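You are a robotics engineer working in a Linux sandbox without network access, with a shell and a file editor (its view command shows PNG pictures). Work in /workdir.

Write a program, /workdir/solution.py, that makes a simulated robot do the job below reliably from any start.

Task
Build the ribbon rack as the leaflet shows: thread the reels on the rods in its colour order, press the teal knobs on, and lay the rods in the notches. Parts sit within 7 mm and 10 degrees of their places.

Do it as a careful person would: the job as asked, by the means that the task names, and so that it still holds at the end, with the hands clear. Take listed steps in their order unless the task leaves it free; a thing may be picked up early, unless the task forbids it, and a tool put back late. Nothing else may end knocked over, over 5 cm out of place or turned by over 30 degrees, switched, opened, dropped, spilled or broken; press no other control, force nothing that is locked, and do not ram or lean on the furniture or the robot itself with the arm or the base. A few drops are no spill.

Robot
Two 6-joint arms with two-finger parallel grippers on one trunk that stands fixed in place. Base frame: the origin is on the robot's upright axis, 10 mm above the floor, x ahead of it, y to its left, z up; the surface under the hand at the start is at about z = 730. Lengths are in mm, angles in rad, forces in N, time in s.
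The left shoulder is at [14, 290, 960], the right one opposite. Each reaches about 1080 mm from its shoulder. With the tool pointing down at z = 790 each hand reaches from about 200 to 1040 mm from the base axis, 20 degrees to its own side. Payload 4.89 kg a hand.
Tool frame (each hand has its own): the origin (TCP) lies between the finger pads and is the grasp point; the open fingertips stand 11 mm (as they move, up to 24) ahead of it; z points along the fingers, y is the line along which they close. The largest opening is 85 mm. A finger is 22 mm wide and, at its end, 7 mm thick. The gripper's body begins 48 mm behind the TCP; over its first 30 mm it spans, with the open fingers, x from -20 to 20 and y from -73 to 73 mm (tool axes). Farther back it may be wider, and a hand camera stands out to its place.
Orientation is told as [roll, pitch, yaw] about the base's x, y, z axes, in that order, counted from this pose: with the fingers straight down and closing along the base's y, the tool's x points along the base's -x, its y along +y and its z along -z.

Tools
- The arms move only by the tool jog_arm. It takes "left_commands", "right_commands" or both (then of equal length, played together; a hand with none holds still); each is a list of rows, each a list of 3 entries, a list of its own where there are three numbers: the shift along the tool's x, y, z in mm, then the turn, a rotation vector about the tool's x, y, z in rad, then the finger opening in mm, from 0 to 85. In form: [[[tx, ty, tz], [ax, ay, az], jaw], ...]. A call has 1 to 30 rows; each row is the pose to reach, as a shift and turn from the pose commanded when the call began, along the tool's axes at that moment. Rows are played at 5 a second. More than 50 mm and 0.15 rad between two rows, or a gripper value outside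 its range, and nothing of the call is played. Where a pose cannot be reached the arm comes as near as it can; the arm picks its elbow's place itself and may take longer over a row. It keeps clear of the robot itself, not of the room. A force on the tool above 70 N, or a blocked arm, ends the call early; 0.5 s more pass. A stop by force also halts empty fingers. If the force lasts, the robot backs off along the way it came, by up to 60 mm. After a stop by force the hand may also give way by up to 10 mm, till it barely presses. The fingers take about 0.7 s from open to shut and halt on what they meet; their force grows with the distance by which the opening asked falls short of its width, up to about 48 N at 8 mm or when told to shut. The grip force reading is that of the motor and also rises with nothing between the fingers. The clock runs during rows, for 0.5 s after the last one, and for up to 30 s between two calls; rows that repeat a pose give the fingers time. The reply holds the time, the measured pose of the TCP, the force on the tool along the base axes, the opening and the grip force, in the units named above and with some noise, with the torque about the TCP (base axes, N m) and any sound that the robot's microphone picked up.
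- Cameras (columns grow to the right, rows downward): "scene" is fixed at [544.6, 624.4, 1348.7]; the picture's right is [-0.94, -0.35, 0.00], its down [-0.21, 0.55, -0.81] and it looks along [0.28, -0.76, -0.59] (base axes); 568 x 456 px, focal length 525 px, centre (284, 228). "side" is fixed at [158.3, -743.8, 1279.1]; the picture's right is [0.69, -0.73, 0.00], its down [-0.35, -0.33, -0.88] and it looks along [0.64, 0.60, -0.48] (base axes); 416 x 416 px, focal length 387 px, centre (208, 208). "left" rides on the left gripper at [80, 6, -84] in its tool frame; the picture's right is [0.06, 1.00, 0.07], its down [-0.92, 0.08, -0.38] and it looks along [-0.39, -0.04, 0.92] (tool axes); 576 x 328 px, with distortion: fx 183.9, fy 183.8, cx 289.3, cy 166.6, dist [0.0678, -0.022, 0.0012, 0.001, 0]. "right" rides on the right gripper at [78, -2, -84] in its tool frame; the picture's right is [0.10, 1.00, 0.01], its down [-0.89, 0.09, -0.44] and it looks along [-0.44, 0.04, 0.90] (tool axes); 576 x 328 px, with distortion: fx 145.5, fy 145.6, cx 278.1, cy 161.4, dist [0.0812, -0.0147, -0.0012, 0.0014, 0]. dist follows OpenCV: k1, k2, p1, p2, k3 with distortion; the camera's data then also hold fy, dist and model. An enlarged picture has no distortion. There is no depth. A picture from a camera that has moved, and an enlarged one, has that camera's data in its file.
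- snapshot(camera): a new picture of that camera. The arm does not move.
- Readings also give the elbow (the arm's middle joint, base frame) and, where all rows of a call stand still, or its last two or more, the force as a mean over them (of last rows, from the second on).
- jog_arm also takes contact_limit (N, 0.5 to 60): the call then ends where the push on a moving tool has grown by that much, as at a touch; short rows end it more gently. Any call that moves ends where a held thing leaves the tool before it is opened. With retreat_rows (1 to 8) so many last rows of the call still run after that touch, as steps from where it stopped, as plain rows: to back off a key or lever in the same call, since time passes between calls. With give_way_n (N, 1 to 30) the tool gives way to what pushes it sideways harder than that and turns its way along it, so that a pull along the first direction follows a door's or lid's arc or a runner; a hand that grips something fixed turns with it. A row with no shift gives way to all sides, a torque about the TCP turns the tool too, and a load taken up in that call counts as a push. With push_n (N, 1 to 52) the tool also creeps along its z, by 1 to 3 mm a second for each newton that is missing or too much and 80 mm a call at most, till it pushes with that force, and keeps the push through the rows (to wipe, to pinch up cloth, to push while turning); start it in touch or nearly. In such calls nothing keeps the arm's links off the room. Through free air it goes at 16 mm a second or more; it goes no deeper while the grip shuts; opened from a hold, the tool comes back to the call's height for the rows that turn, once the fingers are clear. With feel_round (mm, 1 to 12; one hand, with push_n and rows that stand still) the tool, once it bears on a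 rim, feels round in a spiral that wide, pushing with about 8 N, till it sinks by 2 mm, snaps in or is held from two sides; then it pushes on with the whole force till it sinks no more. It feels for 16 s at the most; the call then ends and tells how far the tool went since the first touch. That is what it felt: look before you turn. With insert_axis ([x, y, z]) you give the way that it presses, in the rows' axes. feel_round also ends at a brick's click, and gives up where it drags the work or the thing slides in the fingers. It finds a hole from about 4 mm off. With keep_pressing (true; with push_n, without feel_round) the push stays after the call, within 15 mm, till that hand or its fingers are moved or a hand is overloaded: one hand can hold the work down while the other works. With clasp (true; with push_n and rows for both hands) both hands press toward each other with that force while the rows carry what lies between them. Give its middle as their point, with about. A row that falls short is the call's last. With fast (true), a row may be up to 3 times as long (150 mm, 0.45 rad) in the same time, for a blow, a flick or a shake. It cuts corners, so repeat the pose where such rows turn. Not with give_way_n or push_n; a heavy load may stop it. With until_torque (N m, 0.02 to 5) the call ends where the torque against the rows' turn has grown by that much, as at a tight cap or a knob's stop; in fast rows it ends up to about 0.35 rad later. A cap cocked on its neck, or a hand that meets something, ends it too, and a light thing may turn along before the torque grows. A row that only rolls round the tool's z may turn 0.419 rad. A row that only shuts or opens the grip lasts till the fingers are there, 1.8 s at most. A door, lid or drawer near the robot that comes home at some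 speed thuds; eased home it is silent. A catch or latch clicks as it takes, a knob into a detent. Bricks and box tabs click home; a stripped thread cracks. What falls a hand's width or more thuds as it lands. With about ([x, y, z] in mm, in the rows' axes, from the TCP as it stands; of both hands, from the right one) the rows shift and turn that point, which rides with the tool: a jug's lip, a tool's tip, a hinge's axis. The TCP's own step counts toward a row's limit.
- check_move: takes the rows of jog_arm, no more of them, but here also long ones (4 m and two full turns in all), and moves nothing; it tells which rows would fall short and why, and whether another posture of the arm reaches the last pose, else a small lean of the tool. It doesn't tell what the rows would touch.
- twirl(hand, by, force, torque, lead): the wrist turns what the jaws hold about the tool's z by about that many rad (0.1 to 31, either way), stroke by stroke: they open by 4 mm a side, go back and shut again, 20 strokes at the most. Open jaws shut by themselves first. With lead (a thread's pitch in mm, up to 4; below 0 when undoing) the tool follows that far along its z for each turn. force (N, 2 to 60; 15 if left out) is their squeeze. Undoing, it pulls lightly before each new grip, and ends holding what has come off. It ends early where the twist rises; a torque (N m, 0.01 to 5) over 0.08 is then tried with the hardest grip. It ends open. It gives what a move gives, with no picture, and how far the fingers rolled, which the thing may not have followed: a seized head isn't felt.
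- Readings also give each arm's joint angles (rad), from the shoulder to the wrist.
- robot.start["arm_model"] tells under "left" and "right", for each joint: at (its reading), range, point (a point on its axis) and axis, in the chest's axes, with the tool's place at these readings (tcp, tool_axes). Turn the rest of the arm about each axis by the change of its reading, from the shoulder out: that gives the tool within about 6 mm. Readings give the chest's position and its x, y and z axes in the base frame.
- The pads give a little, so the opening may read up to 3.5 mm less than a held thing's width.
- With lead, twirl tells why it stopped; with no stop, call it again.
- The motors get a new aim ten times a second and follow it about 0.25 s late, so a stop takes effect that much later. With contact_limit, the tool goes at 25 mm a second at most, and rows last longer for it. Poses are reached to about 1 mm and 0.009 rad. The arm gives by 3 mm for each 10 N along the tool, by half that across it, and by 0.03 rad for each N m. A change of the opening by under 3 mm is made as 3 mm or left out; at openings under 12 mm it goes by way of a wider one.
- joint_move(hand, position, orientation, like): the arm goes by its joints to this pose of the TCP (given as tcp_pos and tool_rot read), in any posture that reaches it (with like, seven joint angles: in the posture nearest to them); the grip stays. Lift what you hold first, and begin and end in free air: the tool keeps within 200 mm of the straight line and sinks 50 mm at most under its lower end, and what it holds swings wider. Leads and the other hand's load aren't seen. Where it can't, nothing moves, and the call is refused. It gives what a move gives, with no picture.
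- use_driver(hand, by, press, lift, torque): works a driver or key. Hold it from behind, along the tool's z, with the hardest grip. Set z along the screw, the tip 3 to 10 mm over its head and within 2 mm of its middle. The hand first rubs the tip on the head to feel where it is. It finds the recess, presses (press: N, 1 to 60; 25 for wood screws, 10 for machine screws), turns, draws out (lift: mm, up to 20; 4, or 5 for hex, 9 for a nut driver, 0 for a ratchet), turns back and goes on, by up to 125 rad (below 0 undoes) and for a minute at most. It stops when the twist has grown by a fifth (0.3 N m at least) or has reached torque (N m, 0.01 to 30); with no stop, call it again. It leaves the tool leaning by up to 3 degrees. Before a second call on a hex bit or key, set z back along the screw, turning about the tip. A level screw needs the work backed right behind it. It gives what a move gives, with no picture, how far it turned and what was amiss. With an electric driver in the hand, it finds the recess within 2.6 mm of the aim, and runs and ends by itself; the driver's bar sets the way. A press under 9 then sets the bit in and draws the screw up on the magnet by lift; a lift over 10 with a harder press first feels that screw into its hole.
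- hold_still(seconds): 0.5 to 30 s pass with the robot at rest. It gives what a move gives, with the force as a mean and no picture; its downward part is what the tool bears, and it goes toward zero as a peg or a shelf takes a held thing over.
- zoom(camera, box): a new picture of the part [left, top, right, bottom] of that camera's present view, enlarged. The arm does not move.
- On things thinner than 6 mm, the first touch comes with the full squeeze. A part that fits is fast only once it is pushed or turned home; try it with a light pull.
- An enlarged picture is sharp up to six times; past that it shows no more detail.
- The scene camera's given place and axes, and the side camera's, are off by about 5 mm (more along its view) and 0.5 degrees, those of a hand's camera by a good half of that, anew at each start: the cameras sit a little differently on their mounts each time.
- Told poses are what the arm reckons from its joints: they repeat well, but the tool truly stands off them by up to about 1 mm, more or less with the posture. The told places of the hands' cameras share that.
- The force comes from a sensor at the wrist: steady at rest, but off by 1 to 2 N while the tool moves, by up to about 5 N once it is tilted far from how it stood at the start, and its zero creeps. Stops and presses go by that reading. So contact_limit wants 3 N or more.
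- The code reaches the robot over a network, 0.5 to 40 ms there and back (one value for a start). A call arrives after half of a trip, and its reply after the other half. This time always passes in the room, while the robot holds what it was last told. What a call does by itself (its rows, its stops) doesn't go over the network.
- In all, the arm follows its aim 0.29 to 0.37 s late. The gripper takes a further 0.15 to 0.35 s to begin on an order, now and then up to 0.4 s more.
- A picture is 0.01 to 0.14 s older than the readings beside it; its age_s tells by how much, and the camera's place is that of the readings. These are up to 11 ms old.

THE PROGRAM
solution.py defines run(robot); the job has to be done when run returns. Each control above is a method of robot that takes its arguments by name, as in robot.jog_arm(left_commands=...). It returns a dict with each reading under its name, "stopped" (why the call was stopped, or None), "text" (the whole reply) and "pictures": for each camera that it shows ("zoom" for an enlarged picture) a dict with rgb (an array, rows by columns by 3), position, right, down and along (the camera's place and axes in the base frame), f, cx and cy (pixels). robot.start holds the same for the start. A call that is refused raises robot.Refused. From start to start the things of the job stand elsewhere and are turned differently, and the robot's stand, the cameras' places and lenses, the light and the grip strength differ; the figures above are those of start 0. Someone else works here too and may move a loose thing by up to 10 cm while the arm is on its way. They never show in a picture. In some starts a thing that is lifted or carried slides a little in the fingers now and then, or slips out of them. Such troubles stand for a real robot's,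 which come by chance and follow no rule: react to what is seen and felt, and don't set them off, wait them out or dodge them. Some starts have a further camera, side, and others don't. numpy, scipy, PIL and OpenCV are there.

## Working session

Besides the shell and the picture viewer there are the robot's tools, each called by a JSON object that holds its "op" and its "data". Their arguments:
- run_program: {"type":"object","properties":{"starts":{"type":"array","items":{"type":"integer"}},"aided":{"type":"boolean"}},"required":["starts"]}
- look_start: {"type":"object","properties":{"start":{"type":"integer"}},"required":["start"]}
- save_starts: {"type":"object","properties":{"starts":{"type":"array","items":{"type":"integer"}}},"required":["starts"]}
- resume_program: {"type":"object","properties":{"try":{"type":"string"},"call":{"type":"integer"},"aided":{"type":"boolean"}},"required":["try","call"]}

Start 0 reads:
time: 0.0
left_tcp_pos: [550.8, 103.5, 1008.0]
left_tool_rot: [0.0, 0.0, 0.002]
left_wrist_force: [0.0, 0.0, 0.0]
left_moment: [0.0, 0.0, 0.0]
left_width: 85.2
left_grasp_force: 0.1
left_joint angles: [0.342, 0.23, 0.0, 1.662, 1.892, 1.571, 0.342]
left_elbow: [149.1, 381.1, 1373.9]
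right_tcp_pos: [659.9, -316.8, 1043.8]
right_tool_rot: [0.002, -0.002, 0.0]
right_wrist_force: [0.0, 0.0, 0.0]
right_moment: [0.0, 0.0, 0.0]
right_width: 85.2
right_grasp_force: 0.0
right_joint angles: [-0.052, 0.264, 0.0, 1.525, 1.789, 1.569, -0.052]
right_elbow: [171.1, -419.0, 1369.8]
chest position: [0.1, -0.0, 960.0]
chest axes: [[1.0, 0.0005, 0.0], [-0.0005, 1.0, 0.0], [0.0, 0.0, 1.0]]
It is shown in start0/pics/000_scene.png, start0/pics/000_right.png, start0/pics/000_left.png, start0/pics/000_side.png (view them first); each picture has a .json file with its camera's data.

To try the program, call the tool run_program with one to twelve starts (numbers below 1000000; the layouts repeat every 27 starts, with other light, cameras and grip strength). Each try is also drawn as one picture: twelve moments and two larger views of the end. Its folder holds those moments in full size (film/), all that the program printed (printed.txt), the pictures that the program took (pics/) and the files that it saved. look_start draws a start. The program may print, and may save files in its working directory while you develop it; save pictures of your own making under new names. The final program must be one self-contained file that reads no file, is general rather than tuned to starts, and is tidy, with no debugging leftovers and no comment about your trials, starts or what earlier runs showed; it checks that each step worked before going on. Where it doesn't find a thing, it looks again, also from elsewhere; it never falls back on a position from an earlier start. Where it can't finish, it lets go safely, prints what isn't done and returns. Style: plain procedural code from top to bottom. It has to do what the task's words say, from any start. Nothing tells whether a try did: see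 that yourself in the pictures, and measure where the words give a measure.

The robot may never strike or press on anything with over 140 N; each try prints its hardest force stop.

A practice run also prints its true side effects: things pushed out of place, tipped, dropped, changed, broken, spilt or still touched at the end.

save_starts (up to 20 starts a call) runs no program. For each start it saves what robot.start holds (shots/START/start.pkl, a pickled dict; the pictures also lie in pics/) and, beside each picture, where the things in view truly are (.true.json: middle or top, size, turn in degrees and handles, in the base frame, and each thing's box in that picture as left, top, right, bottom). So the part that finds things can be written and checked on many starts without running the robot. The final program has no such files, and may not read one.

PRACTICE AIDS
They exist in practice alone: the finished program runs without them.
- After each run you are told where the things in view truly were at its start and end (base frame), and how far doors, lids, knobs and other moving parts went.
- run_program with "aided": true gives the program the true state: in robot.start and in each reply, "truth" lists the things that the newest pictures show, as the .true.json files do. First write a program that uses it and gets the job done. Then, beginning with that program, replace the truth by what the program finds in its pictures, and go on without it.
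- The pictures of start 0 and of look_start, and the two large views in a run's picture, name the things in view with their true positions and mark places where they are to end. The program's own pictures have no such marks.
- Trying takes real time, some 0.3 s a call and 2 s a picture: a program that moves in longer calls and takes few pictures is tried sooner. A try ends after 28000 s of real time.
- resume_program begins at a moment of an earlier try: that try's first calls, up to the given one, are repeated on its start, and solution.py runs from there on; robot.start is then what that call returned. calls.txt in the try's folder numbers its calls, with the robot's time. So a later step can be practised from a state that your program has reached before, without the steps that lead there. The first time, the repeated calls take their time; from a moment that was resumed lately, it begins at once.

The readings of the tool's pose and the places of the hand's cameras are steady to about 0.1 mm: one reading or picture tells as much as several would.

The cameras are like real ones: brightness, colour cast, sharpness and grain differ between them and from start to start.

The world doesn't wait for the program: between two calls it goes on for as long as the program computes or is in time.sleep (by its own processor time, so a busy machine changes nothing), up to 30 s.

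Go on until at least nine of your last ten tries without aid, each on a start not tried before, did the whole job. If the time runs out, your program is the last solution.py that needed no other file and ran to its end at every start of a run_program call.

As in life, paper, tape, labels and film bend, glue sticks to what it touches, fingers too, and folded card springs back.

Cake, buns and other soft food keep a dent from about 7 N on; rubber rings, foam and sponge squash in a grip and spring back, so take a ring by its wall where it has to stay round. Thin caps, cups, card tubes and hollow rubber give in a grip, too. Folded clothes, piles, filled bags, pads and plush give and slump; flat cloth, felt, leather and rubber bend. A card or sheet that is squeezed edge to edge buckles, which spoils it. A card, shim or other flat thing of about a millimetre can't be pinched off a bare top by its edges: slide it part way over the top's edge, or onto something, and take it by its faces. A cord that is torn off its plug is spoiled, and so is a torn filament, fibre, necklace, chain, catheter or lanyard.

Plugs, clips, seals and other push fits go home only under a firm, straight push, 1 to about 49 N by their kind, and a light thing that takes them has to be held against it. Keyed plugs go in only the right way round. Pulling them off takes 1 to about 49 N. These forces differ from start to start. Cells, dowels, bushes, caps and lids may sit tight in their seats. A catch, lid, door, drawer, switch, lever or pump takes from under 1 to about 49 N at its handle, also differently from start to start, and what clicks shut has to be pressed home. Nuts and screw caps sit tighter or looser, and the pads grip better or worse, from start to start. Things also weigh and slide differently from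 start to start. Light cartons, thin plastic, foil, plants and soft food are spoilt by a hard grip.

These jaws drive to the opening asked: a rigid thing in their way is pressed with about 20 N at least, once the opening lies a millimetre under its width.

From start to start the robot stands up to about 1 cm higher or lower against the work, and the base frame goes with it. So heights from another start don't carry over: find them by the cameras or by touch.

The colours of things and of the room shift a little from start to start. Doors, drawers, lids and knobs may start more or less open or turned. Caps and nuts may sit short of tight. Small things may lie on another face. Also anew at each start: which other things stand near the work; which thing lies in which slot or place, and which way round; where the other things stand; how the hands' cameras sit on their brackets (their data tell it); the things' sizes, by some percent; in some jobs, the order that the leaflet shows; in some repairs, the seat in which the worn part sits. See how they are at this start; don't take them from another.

```bash
cd /workdir; ls -laR . | head -50; for f in start0/pics/*.json; do echo $f; cat $f; echo; done; nproc; free -g; python3 -c "import cv2, scipy, numpy; print(cv2.__version__, scipy.__version__, numpy.__version__)"; pip list 2>/dev/null
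```

```text
.:
total 16
drwxr-xr-x  4 agent agent 4096 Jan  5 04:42 .
drwxr-xr-x 22 root  root  4096 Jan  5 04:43 ..
drwxr-xr-x  2 agent agent 4096 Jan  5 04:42 pics
drwxr-xr-x  3 agent agent 4096 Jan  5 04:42 start0

./pics:
total 8
drwxr-xr-x 2 agent agent 4096 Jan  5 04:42 .
drwxr-xr-x 4 agent agent 4096 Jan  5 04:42 ..

./start0:
total 12
drwxr-xr-x 3 agent agent 4096 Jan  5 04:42 .
drwxr-xr-x 4 agent agent 4096 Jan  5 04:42 ..
drwxr-xr-x 2 agent agent 4096 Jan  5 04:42 pics

./start0/pics:
total 1272
drwxr-xr-x 2 agent agent   4096 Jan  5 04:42 .
drwxr-xr-x 3 agent agent   4096 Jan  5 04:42 ..
-rw-r--r-- 1 agent agent    273 Jan  1  1970 000_left.json
-rw-r--r-- 1 agent agent 305642 Jan  1  1970 000_left.png
-rw-r--r-- 1 agent agent    276 Jan  1  1970 000_right.json
-rw-r--r-- 1 agent agent 294327 Jan  1  1970 000_right.png
-rw-r--r-- 1 agent agent    197 Jan  1  1970 000_scene.json
-rw-r--r-- 1 agent agent 381523 Jan  1  1970 000_scene.png
-rw-r--r-- 1 agent agent    196 Jan  1  1970 000_side.json
-rw-r--r-- 1 agent agent 287513 Jan  1  1970 000_side.png
start0/pics/000_left.json
{"position": [471.1, 108.9, 1092.0], "right": [-0.0624, 0.9954, -0.0733], "down": [0.9206, 0.0857, 0.3811], "along": [0.3856, -0.0437, -0.9216], "f": 183.9, "cx": 289.3, "cy": 166.6, "fy": 183.8, "dist": [0.0678, -0.022, 0.0012, 0.001, 0], "model": "radial", "age_s": 0.05}
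start0/pics/000_right.json
{"position": [583.0, -318.9, 1129.0], "right": [-0.0953, 0.9955, -0.0064], "down": [0.8942, 0.0884, 0.439], "along": [0.4375, 0.0361, -0.8985], "f": 145.5, "cx": 278.1, "cy": 161.4, "fy": 145.6, "dist": [0.0812, -0.0147, -0.0012, 0.0014, 0], "model": "radial", "age_s": 0.051}
start0/pics/000_scene.json
{"position": [544.6, 624.4, 1348.7], "right": [-0.9368, -0.3498, 0.0], "down": [-0.2055, 0.5503, -0.8093], "along": [0.2831, -0.7582, -0.5874], "f": 524.8, "cx": 284.0, "cy": 228.0, "age_s": 0.096}
start0/pics/000_side.json
{"position": [158.3, -743.8, 1279.1], "right": [0.6854, -0.7282, 0.0], "down": [-0.348, -0.3275, -0.8784], "along": [0.6396, 0.6021, -0.4779], "f": 387.0, "cx": 208.0, "cy": 208.0, "age_s": 0.088}
2
               total        used        free      shared  buff/cache   available
Mem:               3           0           3           0           0           3
Swap:              0           0           0
4.12.0 1.16.1 2.3.5
```

View /workdir/start0/pics/000_scene.png

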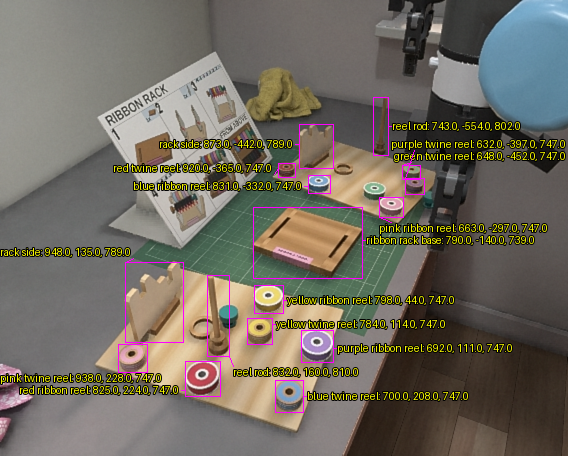

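View /workdir/start0/pics/000_right.png

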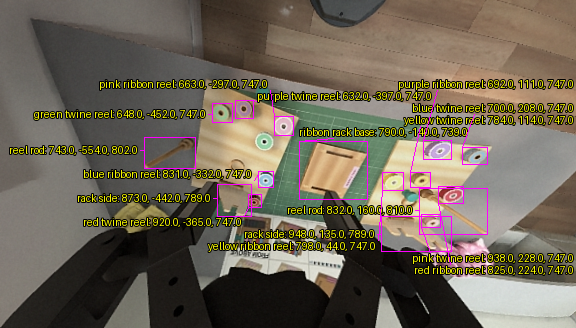

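View /workdir/start0/pics/000_left.png

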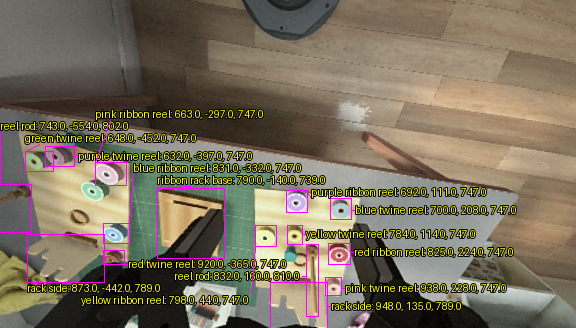

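View /workdir/start0/pics/000_side.png

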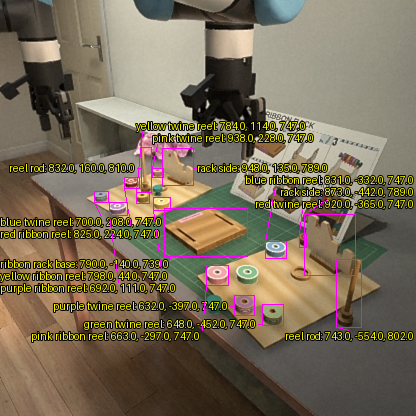

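{"op": "save_starts", "data": {"starts": [0,1,2,3,4,5,6,7,8,9,10,11,12,13,14,15,16,17,18,19]}}

```text
shots/0: start.pkl, pics/000_scene.true.json, pics/000_right.true.json, pics/000_left.true.json, pics/000_side.true.json
shots/1: start.pkl, pics/000_scene.true.json, pics/000_right.true.json, pics/000_left.true.json, pics/000_side.true.json
shots/2: start.pkl, pics/000_scene.true.json, pics/000_right.true.json, pics/000_left.true.json, pics/000_side.true.json
shots/3: start.pkl, pics/000_scene.true.json, pics/000_right.true.json, pics/000_left.true.json, pics/000_side.true.json
shots/4: start.pkl, pics/000_scene.true.json, pics/000_right.true.json, pics/000_left.true.json, pics/000_side.true.json
shots/5: start.pkl, pics/000_scene.true.json, pics/000_right.true.json, pics/000_left.true.json, pics/000_side.true.json
shots/6: start.pkl, pics/000_scene.true.json, pics/000_right.true.json, pics/000_left.true.json, pics/000_side.true.json
shots/7: start.pkl, pics/000_scene.true.json, pics/000_right.true.json, pics/000_left.true.json, pics/000_side.true.json
shots/8: start.pkl, pics/000_scene.true.json, pics/000_right.true.json, pics/000_left.true.json, pics/000_side.true.json
shots/9: start.pkl, pics/000_scene.true.json, pics/000_right.true.json, pics/000_left.true.json, pics/000_side.true.json
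shots/10: start.pkl, pics/000_scene.true.json, pics/000_right.true.json, pics/000_left.true.json, pics/000_side.true.json
shots/11: start.pkl, pics/000_scene.true.json, pics/000_right.true.json, pics/000_left.true.json, pics/000_side.true.json
shots/12: start.pkl, pics/000_scene.true.json, pics/000_right.true.json, pics/000_left.true.json, pics/000_side.true.json
shots/13: start.pkl, pics/000_scene.true.json, pics/000_right.true.json, pics/000_left.true.json, pics/000_side.true.json
shots/14: start.pkl, pics/000_scene.true.json, pics/000_right.true.json, pics/000_left.true.json, pics/000_side.true.json
shots/15: start.pkl, pics/000_scene.true.json, pics/000_right.true.json, pics/000_left.true.json, pics/000_side.true.json
shots/16: start.pkl, pics/000_scene.true.json, pics/000_right.true.json, pics/000_left.true.json, pics/000_side.true.json
shots/17: start.pkl, pics/000_scene.true.json, pics/000_right.true.json, pics/000_left.true.json, pics/000_side.true.json
shots/18: start.pkl, pics/000_scene.true.json, pics/000_right.true.json, pics/000_left.true.json, pics/000_side.true.json
shots/19: start.pkl, pics/000_scene.true.json, pics/000_right.true.json, pics/000_left.true.json, pics/000_side.true.json
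```

```bash
cd /workdir; ls -R shots | head -40; for f in shots/0/pics/*scene*.true.json; do cat $f; done
```

```text
shots:
0
1
10
11
12
13
14
15
16
17
18
19
2
3
4
5
6
7
8
9

shots/0:
pics
start.pkl

shots/0/pics:
000_left.json
000_left.png
000_left.true.json
000_right.json
000_right.png
000_right.true.json
000_scene.json
000_scene.png
000_scene.true.json
000_side.json
000_side.png
000_side.true.json

{"time_s": 0.0, "things": [{"name": "ribbon rack base", "centre": [790.0, -140.0, 739.0], "size": [163.0, 144.0, 17.0], "yaw": 172.0, "tilt": 0, "foot_top_z": [730.0, 748.0], "box": [253, 207, 362, 278]}, {"name": "rack side", "centre": [948.0, 135.0, 789.0], "size": [134.0, 8.0, 101.0], "yaw": 91.0, "tilt": 0, "foot_top_z": [738.0, 839.0], "box": [125, 262, 183, 342]}, {"name": "reel rod", "centre": [832.0, 160.0, 810.0], "size": [31.0, 31.0, 144.0], "yaw": -26.0, "tilt": 0, "foot_top_z": [738.0, 882.0], "box": [207, 275, 229, 356]}, {"name": "pink twine reel", "centre": [938.0, 228.0, 747.0], "size": [38.0, 38.0, 17.0], "yaw": 130.0, "tilt": 0, "foot_top_z": [738.0, 755.0], "box": [118, 344, 147, 372]}, {"name": "yellow twine reel", "centre": [784.0, 114.0, 747.0], "size": [38.0, 38.0, 17.0], "yaw": 99.0, "tilt": 0, "foot_top_z": [738.0, 755.0], "box": [247, 318, 272, 344]}, {"name": "green twine reel", "centre": [648.0, -452.0, 747.0], "size": [38.0, 38.0, 17.0], "yaw": -145.0, "tilt": 0, "foot_top_z": [738.0, 755.0], "box": [402, 165, 420, 179]}, {"name": "blue twine reel", "centre": [700.0, 208.0, 747.0], "size": [38.0, 38.0, 17.0], "yaw": 101.0, "tilt": 0, "foot_top_z": [738.0, 755.0], "box": [275, 380, 303, 412]}, {"name": "purple twine reel", "centre": [632.0, -397.0, 747.0], "size": [38.0, 38.0, 17.0], "yaw": 147.0, "tilt": 0, "foot_top_z": [738.0, 755.0], "box":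 [405, 178, 424, 194]}, {"name": "red twine reel", "centre": [920.0, -365.0, 747.0], "size": [38.0, 38.0, 17.0], "yaw": 54.0, "tilt": 0, "foot_top_z": [738.0, 755.0], "box": [278, 163, 295, 177]}, {"name": "rack side", "centre": [873.0, -442.0, 789.0], "size": [134.0, 8.0, 101.0], "yaw": 75.0, "tilt": 0, "foot_top_z": [738.0, 839.0], "box": [299, 124, 333, 168]}, {"name": "reel rod", "centre": [743.0, -554.0, 802.0], "size": [31.0, 31.0, 144.0], "yaw": -53.0, "tilt": 0, "foot_top_z": [730.0, 874.0], "box": [373, 97, 388, 155]}, {"name": "blue ribbon reel", "centre": [831.0, -332.0, 747.0], "size": [48.0, 48.0, 17.0], "yaw": 95.0, "tilt": 0, "foot_top_z": [738.0, 755.0], "box": [308, 175, 330, 193]}, {"name": "red ribbon reel", "centre": [825.0, 224.0, 747.0], "size": [48.0, 48.0, 17.0], "yaw": -143.0, "tilt": 0, "foot_top_z": [738.0, 755.0], "box": [185, 361, 220, 396]}, {"name": "yellow ribbon reel", "centre": [798.0, 44.0, 747.0], "size": [48.0, 48.0, 17.0], "yaw": -44.0, "tilt": 0, "foot_top_z": [738.0, 755.0], "box": [254, 285, 283, 313]}, {"name": "purple ribbon reel", "centre": [692.0, 111.0, 747.0], "size": [48.0, 48.0, 17.0], "yaw": -115.0, "tilt": 0, "foot_top_z": [738.0, 755.0], "box": [301, 330, 333, 362]}, {"name": "pink ribbon reel", "centre": [663.0, -297.0, 747.0], "size": [48.0, 48.0, 17.0], "yaw": 108.0, "tilt": 0, "foot_top_z": [738.0, 755.0], "box": [379, 197, 403, 217]}]}
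```

{"op": "save_starts", "data": {"starts": [20,21,22,23,24,25,26,27,28,29,30,31,32,33,34,35,36,37,38,39]}}

```text
shots/20: start.pkl, pics/000_scene.true.json, pics/000_right.true.json, pics/000_left.true.json, pics/000_side.true.json
shots/21: start.pkl, pics/000_scene.true.json, pics/000_right.true.json, pics/000_left.true.json, pics/000_side.true.json
shots/22: start.pkl, pics/000_scene.true.json, pics/000_right.true.json, pics/000_left.true.json, pics/000_side.true.json
shots/23: start.pkl, pics/000_scene.true.json, pics/000_right.true.json, pics/000_left.true.json, pics/000_side.true.json
shots/24: start.pkl, pics/000_scene.true.json, pics/000_right.true.json, pics/000_left.true.json, pics/000_side.true.json
shots/25: start.pkl, pics/000_scene.true.json, pics/000_right.true.json, pics/000_left.true.json, pics/000_side.true.json
shots/26: start.pkl, pics/000_scene.true.json, pics/000_right.true.json, pics/000_left.true.json, pics/000_side.true.json
shots/27: start.pkl, pics/000_scene.true.json, pics/000_right.true.json, pics/000_left.true.json, pics/000_side.true.json
shots/28: start.pkl, pics/000_scene.true.json, pics/000_right.true.json, pics/000_left.true.json, pics/000_side.true.json
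shots/29: start.pkl, pics/000_scene.true.json, pics/000_right.true.json, pics/000_left.true.json, pics/000_side.true.json
shots/30: start.pkl, pics/000_scene.true.json, pics/000_right.true.json, pics/000_left.true.json, pics/000_side.true.json
shots/31: start.pkl, pics/000_scene.true.json, pics/000_right.true.json, pics/000_left.true.json, pics/000_side.true.json
shots/32: start.pkl, pics/000_scene.true.json, pics/000_right.true.json, pics/000_left.true.json, pics/000_side.true.json
shots/33: start.pkl, pics/000_scene.true.json, pics/000_right.true.json, pics/000_left.true.json, pics/000_side.true.json
shots/34: start.pkl, pics/000_scene.true.json, pics/000_right.true.json, pics/000_left.true.json, pics/000_side.true.json
shots/35: start.pkl, pics/000_scene.true.json, pics/000_right.true.json, pics/000_left.true.json, pics/000_side.true.json
shots/36: start.pkl, pics/000_scene.true.json, pics/000_right.true.json, pics/000_left.true.json, pics/000_side.true.json
shots/37: start.pkl, pics/000_scene.true.json, pics/000_right.true.json, pics/000_left.true.json, pics/000_side.true.json
shots/38: start.pkl, pics/000_scene.true.json, pics/000_right.true.json, pics/000_left.true.json, pics/000_side.true.json
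shots/39: start.pkl, pics/000_scene.true.json, pics/000_right.true.json, pics/000_left.true.json, pics/000_side.true.json
```

```bash
cd /workdir; mkdir -p v; cat > mont.py <<'E'
import sys, cv2, numpy as np
def mont(files, out, cols=3, scale=1.0, labels=None):
    ims=[cv2.imread(f) if isinstance(f,str) else f for f in files]
    ims=[cv2.resize(i,None,fx=scale,fy=scale,interpolation=cv2.INTER_CUBIC if scale>1 else cv2.INTER_AREA) for i in ims]
    h=max(i.shape[0] for i in ims); w=max(i.shape[1] for i in ims)
    rows=(len(ims)+cols-1)//cols
    M=np.zeros((rows*h,cols*w,3),np.uint8)
    for k,i in enumerate(ims):
        r,c=divmod(k,cols); M[r*h:r*h+i.shape[0],c*w:c*w+i.shape[1]]=i
        lab=labels[k] if labels else (files[k][-22:] if isinstance(files[k],str) else str(k))
        cv2.putText(M,str(lab),(c*w+3,r*h+12),cv2.FONT_HERSHEY_SIMPLEX,0.4,(0,255,255),1)
    cv2.imwrite(out,M)
if __name__=='__main__':
    mont(sys.argv[4:],sys.argv[1],int(sys.argv[2]),float(sys.argv[3]))
E
python3 mont.py v/a.png 3 1 shots/{0,1,2,3,4,5,6,7,8}/pics/000_scene.png
python3 mont.py v/b.png 3 1 shots/{9,10,11,12,13,14,15,16,17}/pics/000_scene.png
python3 mont.py v/c.png 3 1 shots/{18,19,20,21,22,23,24,25,26}/pics/000_scene.png
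python3 - <<'E'
import pickle
d=pickle.load(open('/workdir/shots/0/start.pkl','rb'))
for k,v in d.items():
    if k!='pictures': print(k,':',v)
for k,v in d['pictures'].items(): print(k,{a:(b if a!='rgb' else (b.shape,b.dtype)) for a,b in v.items()})
E
```

```text
stopped : None
text : time: 0.0
left_tcp_pos: [550.8, 103.5, 1008.0]
left_tool_rot: [0.0, 0.0, 0.002]
left_wrist_force: [0.0, 0.0, 0.0]
left_moment: [0.0, 0.0, 0.0]
left_width: 85.2
left_grasp_force: 0.1
left_joint angles: [0.342, 0.23, 0.0, 1.662, 1.892, 1.571, 0.342]
left_elbow: [149.1, 381.1, 1373.9]
right_tcp_pos: [659.9, -316.8, 1043.8]
right_tool_rot: [0.002, -0.002, 0.0]
right_wrist_force: [0.0, 0.0, 0.0]
right_moment: [0.0, 0.0, 0.0]
right_width: 85.2
right_grasp_force: 0.0
right_joint angles: [-0.052, 0.264, 0.0, 1.525, 1.789, 1.569, -0.052]
right_elbow: [171.1, -419.0, 1369.8]
chest position: [0.1, -0.0, 960.0]
chest axes: [[1.0, 0.0005, 0.0], [-0.0005, 1.0, 0.0], [0.0, 0.0, 1.0]]
time : 0.0
left_tcp_pos : [550.8, 103.5, 1008.0]
left_tool_rot : [0.0, 0.0, 0.002]
left_wrist_force : [0.0, 0.0, 0.0]
left_moment : [0.0, 0.0, 0.0]
left_width : 85.2
left_grasp_force : 0.1
left_joint angles : [0.342, 0.23, 0.0, 1.662, 1.892, 1.571, 0.342]
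left_elbow : [149.1, 381.1, 1373.9]
right_tcp_pos : [659.9, -316.8, 1043.8]
right_tool_rot : [0.002, -0.002, 0.0]
right_wrist_force : [0.0, 0.0, 0.0]
right_moment : [0.0, 0.0, 0.0]
right_width : 85.2
right_grasp_force : 0.0
right_joint angles : [-0.052, 0.264, 0.0, 1.525, 1.789, 1.569, -0.052]
right_elbow : [171.1, -419.0, 1369.8]
chest position : [0.1, -0.0, 960.0]
chest axes : [[1.0, 0.0005, 0.0], [-0.0005, 1.0, 0.0], [0.0, 0.0, 1.0]]
arm_model : {'left': {'at': [0.34156, 0.22986, 0.0, 1.66225, 1.89176, 1.5708, 0.34226], 'range': [[-2.96706, 2.96706], [-1.65806, 1.95477], [0.0, 0.0], [0.03491, 2.86234], [-1.15192, 4.76475], [-2.96706, 2.96706], [-3.05433, 3.05433]], 'point': [[60.0, 420.0, 0.0], [13.8, 290.0, 0.0], [13.8, 290.0, 0.0], [148.9, 381.0, 413.8], [499.4, 256.4, 290.1], [456.8, 136.7, 290.1], [551.0, 103.2, 190.0]], 'axis': [[0.0, 0.0, -1.0], [0.335, 0.9422, 0.0], [0.0, 0.0, 0.0], [0.335, 0.9422, 0.0], [-0.335, -0.9422, 0.0], [0.9422, -0.335, -0.0003], [0.0003, -0.0001, 1.0]], 'slides': [False, False, False, False, False, False, False], 'tcp': [551.0, 103.2, 48.0], 'tool_axes': [[-1.0, -0.0007, 0.0003], [-0.0007, 1.0, 0.0001], [-0.0003, 0.0001, -1.0]]}, 'right': {'at': [-0.05236, 0.2632, 0.0, 1.52455, 1.78861, 1.56975, -0.05253], 'range': [[-2.96706, 2.96706], [-1.65806, 1.95477], [0.0, 0.0], [0.03491, 2.86234], [-1.15192, 4.76475], [-2.96706, 2.96706], [-3.05433, 3.05433]], 'point': [[60.0, -420.0, 0.0], [67.2, -282.2, 0.0], [67.2, -282.2, 0.0], [170.8, -418.8, 410.4], [553.1, -438.9, 326.0], [559.7, -312.0, 326.0], [659.7, -317.2, 226.1]], 'axis': [[0.0, 0.0, 1.0], [0.0524, 0.9986, 0.0], [0.0, 0.0, 0.0], [0.0524, 0.9986, 0.0], [-0.0524, -0.9986, 0.0], [-0.9986, 0.0524, -0.0009], [0.001, 0.0009, -1.0]], 'slides': [False, False, False, False, False, False, False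], 'tcp': [659.8, -317.0, 84.0], 'tool_axes': [[-1.0, -0.0001, -0.001], [-0.0001, 1.0, 0.0009], [0.001, 0.0009, -1.0]]}}
scene {'position': array([ 544.6,  624.4, 1348.7]), 'right': array([-0.9368, -0.3498,  0.    ]), 'down': array([-0.2055,  0.5503, -0.8093]), 'along': array([ 0.2831, -0.7582, -0.5874]), 'f': 524.8, 'cx': 284.0, 'cy': 228.0, 'age_s': 0.096, 'rgb': ((456, 568, 3), dtype('uint8'))}
right {'position': array([ 583. , -318.9, 1129. ]), 'right': array([-0.0953,  0.9955, -0.0064]), 'down': array([0.8942, 0.0884, 0.439 ]), 'along': array([ 0.4375,  0.0361, -0.8985]), 'f': 145.5, 'cx': 278.1, 'cy': 161.4, 'fy': 145.6, 'dist': array([ 0.0812, -0.0147, -0.0012,  0.0014,  0.    ]), 'model': 'radial', 'age_s': 0.051, 'rgb': ((328, 576, 3), dtype('uint8'))}
left {'position': array([ 471.1,  108.9, 1092. ]), 'right': array([-0.0624,  0.9954, -0.0733]), 'down': array([0.9206, 0.0857, 0.3811]), 'along': array([ 0.3856, -0.0437, -0.9216]), 'f': 183.9, 'cx': 289.3, 'cy': 166.6, 'fy': 183.8, 'dist': array([ 0.0678, -0.022 ,  0.0012,  0.001 ,  0.    ]), 'model': 'radial', 'age_s': 0.05, 'rgb': ((328, 576, 3), dtype('uint8'))}
side {'position': array([ 158.3, -743.8, 1279.1]), 'right': array([ 0.6854, -0.7282,  0.    ]), 'down': array([-0.348 , -0.3275, -0.8784]), 'along': array([ 0.6396,  0.6021, -0.4779]), 'f': 387.0, 'cx': 208.0, 'cy': 208.0, 'age_s': 0.088, 'rgb': ((416, 416, 3), dtype('uint8'))}
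```

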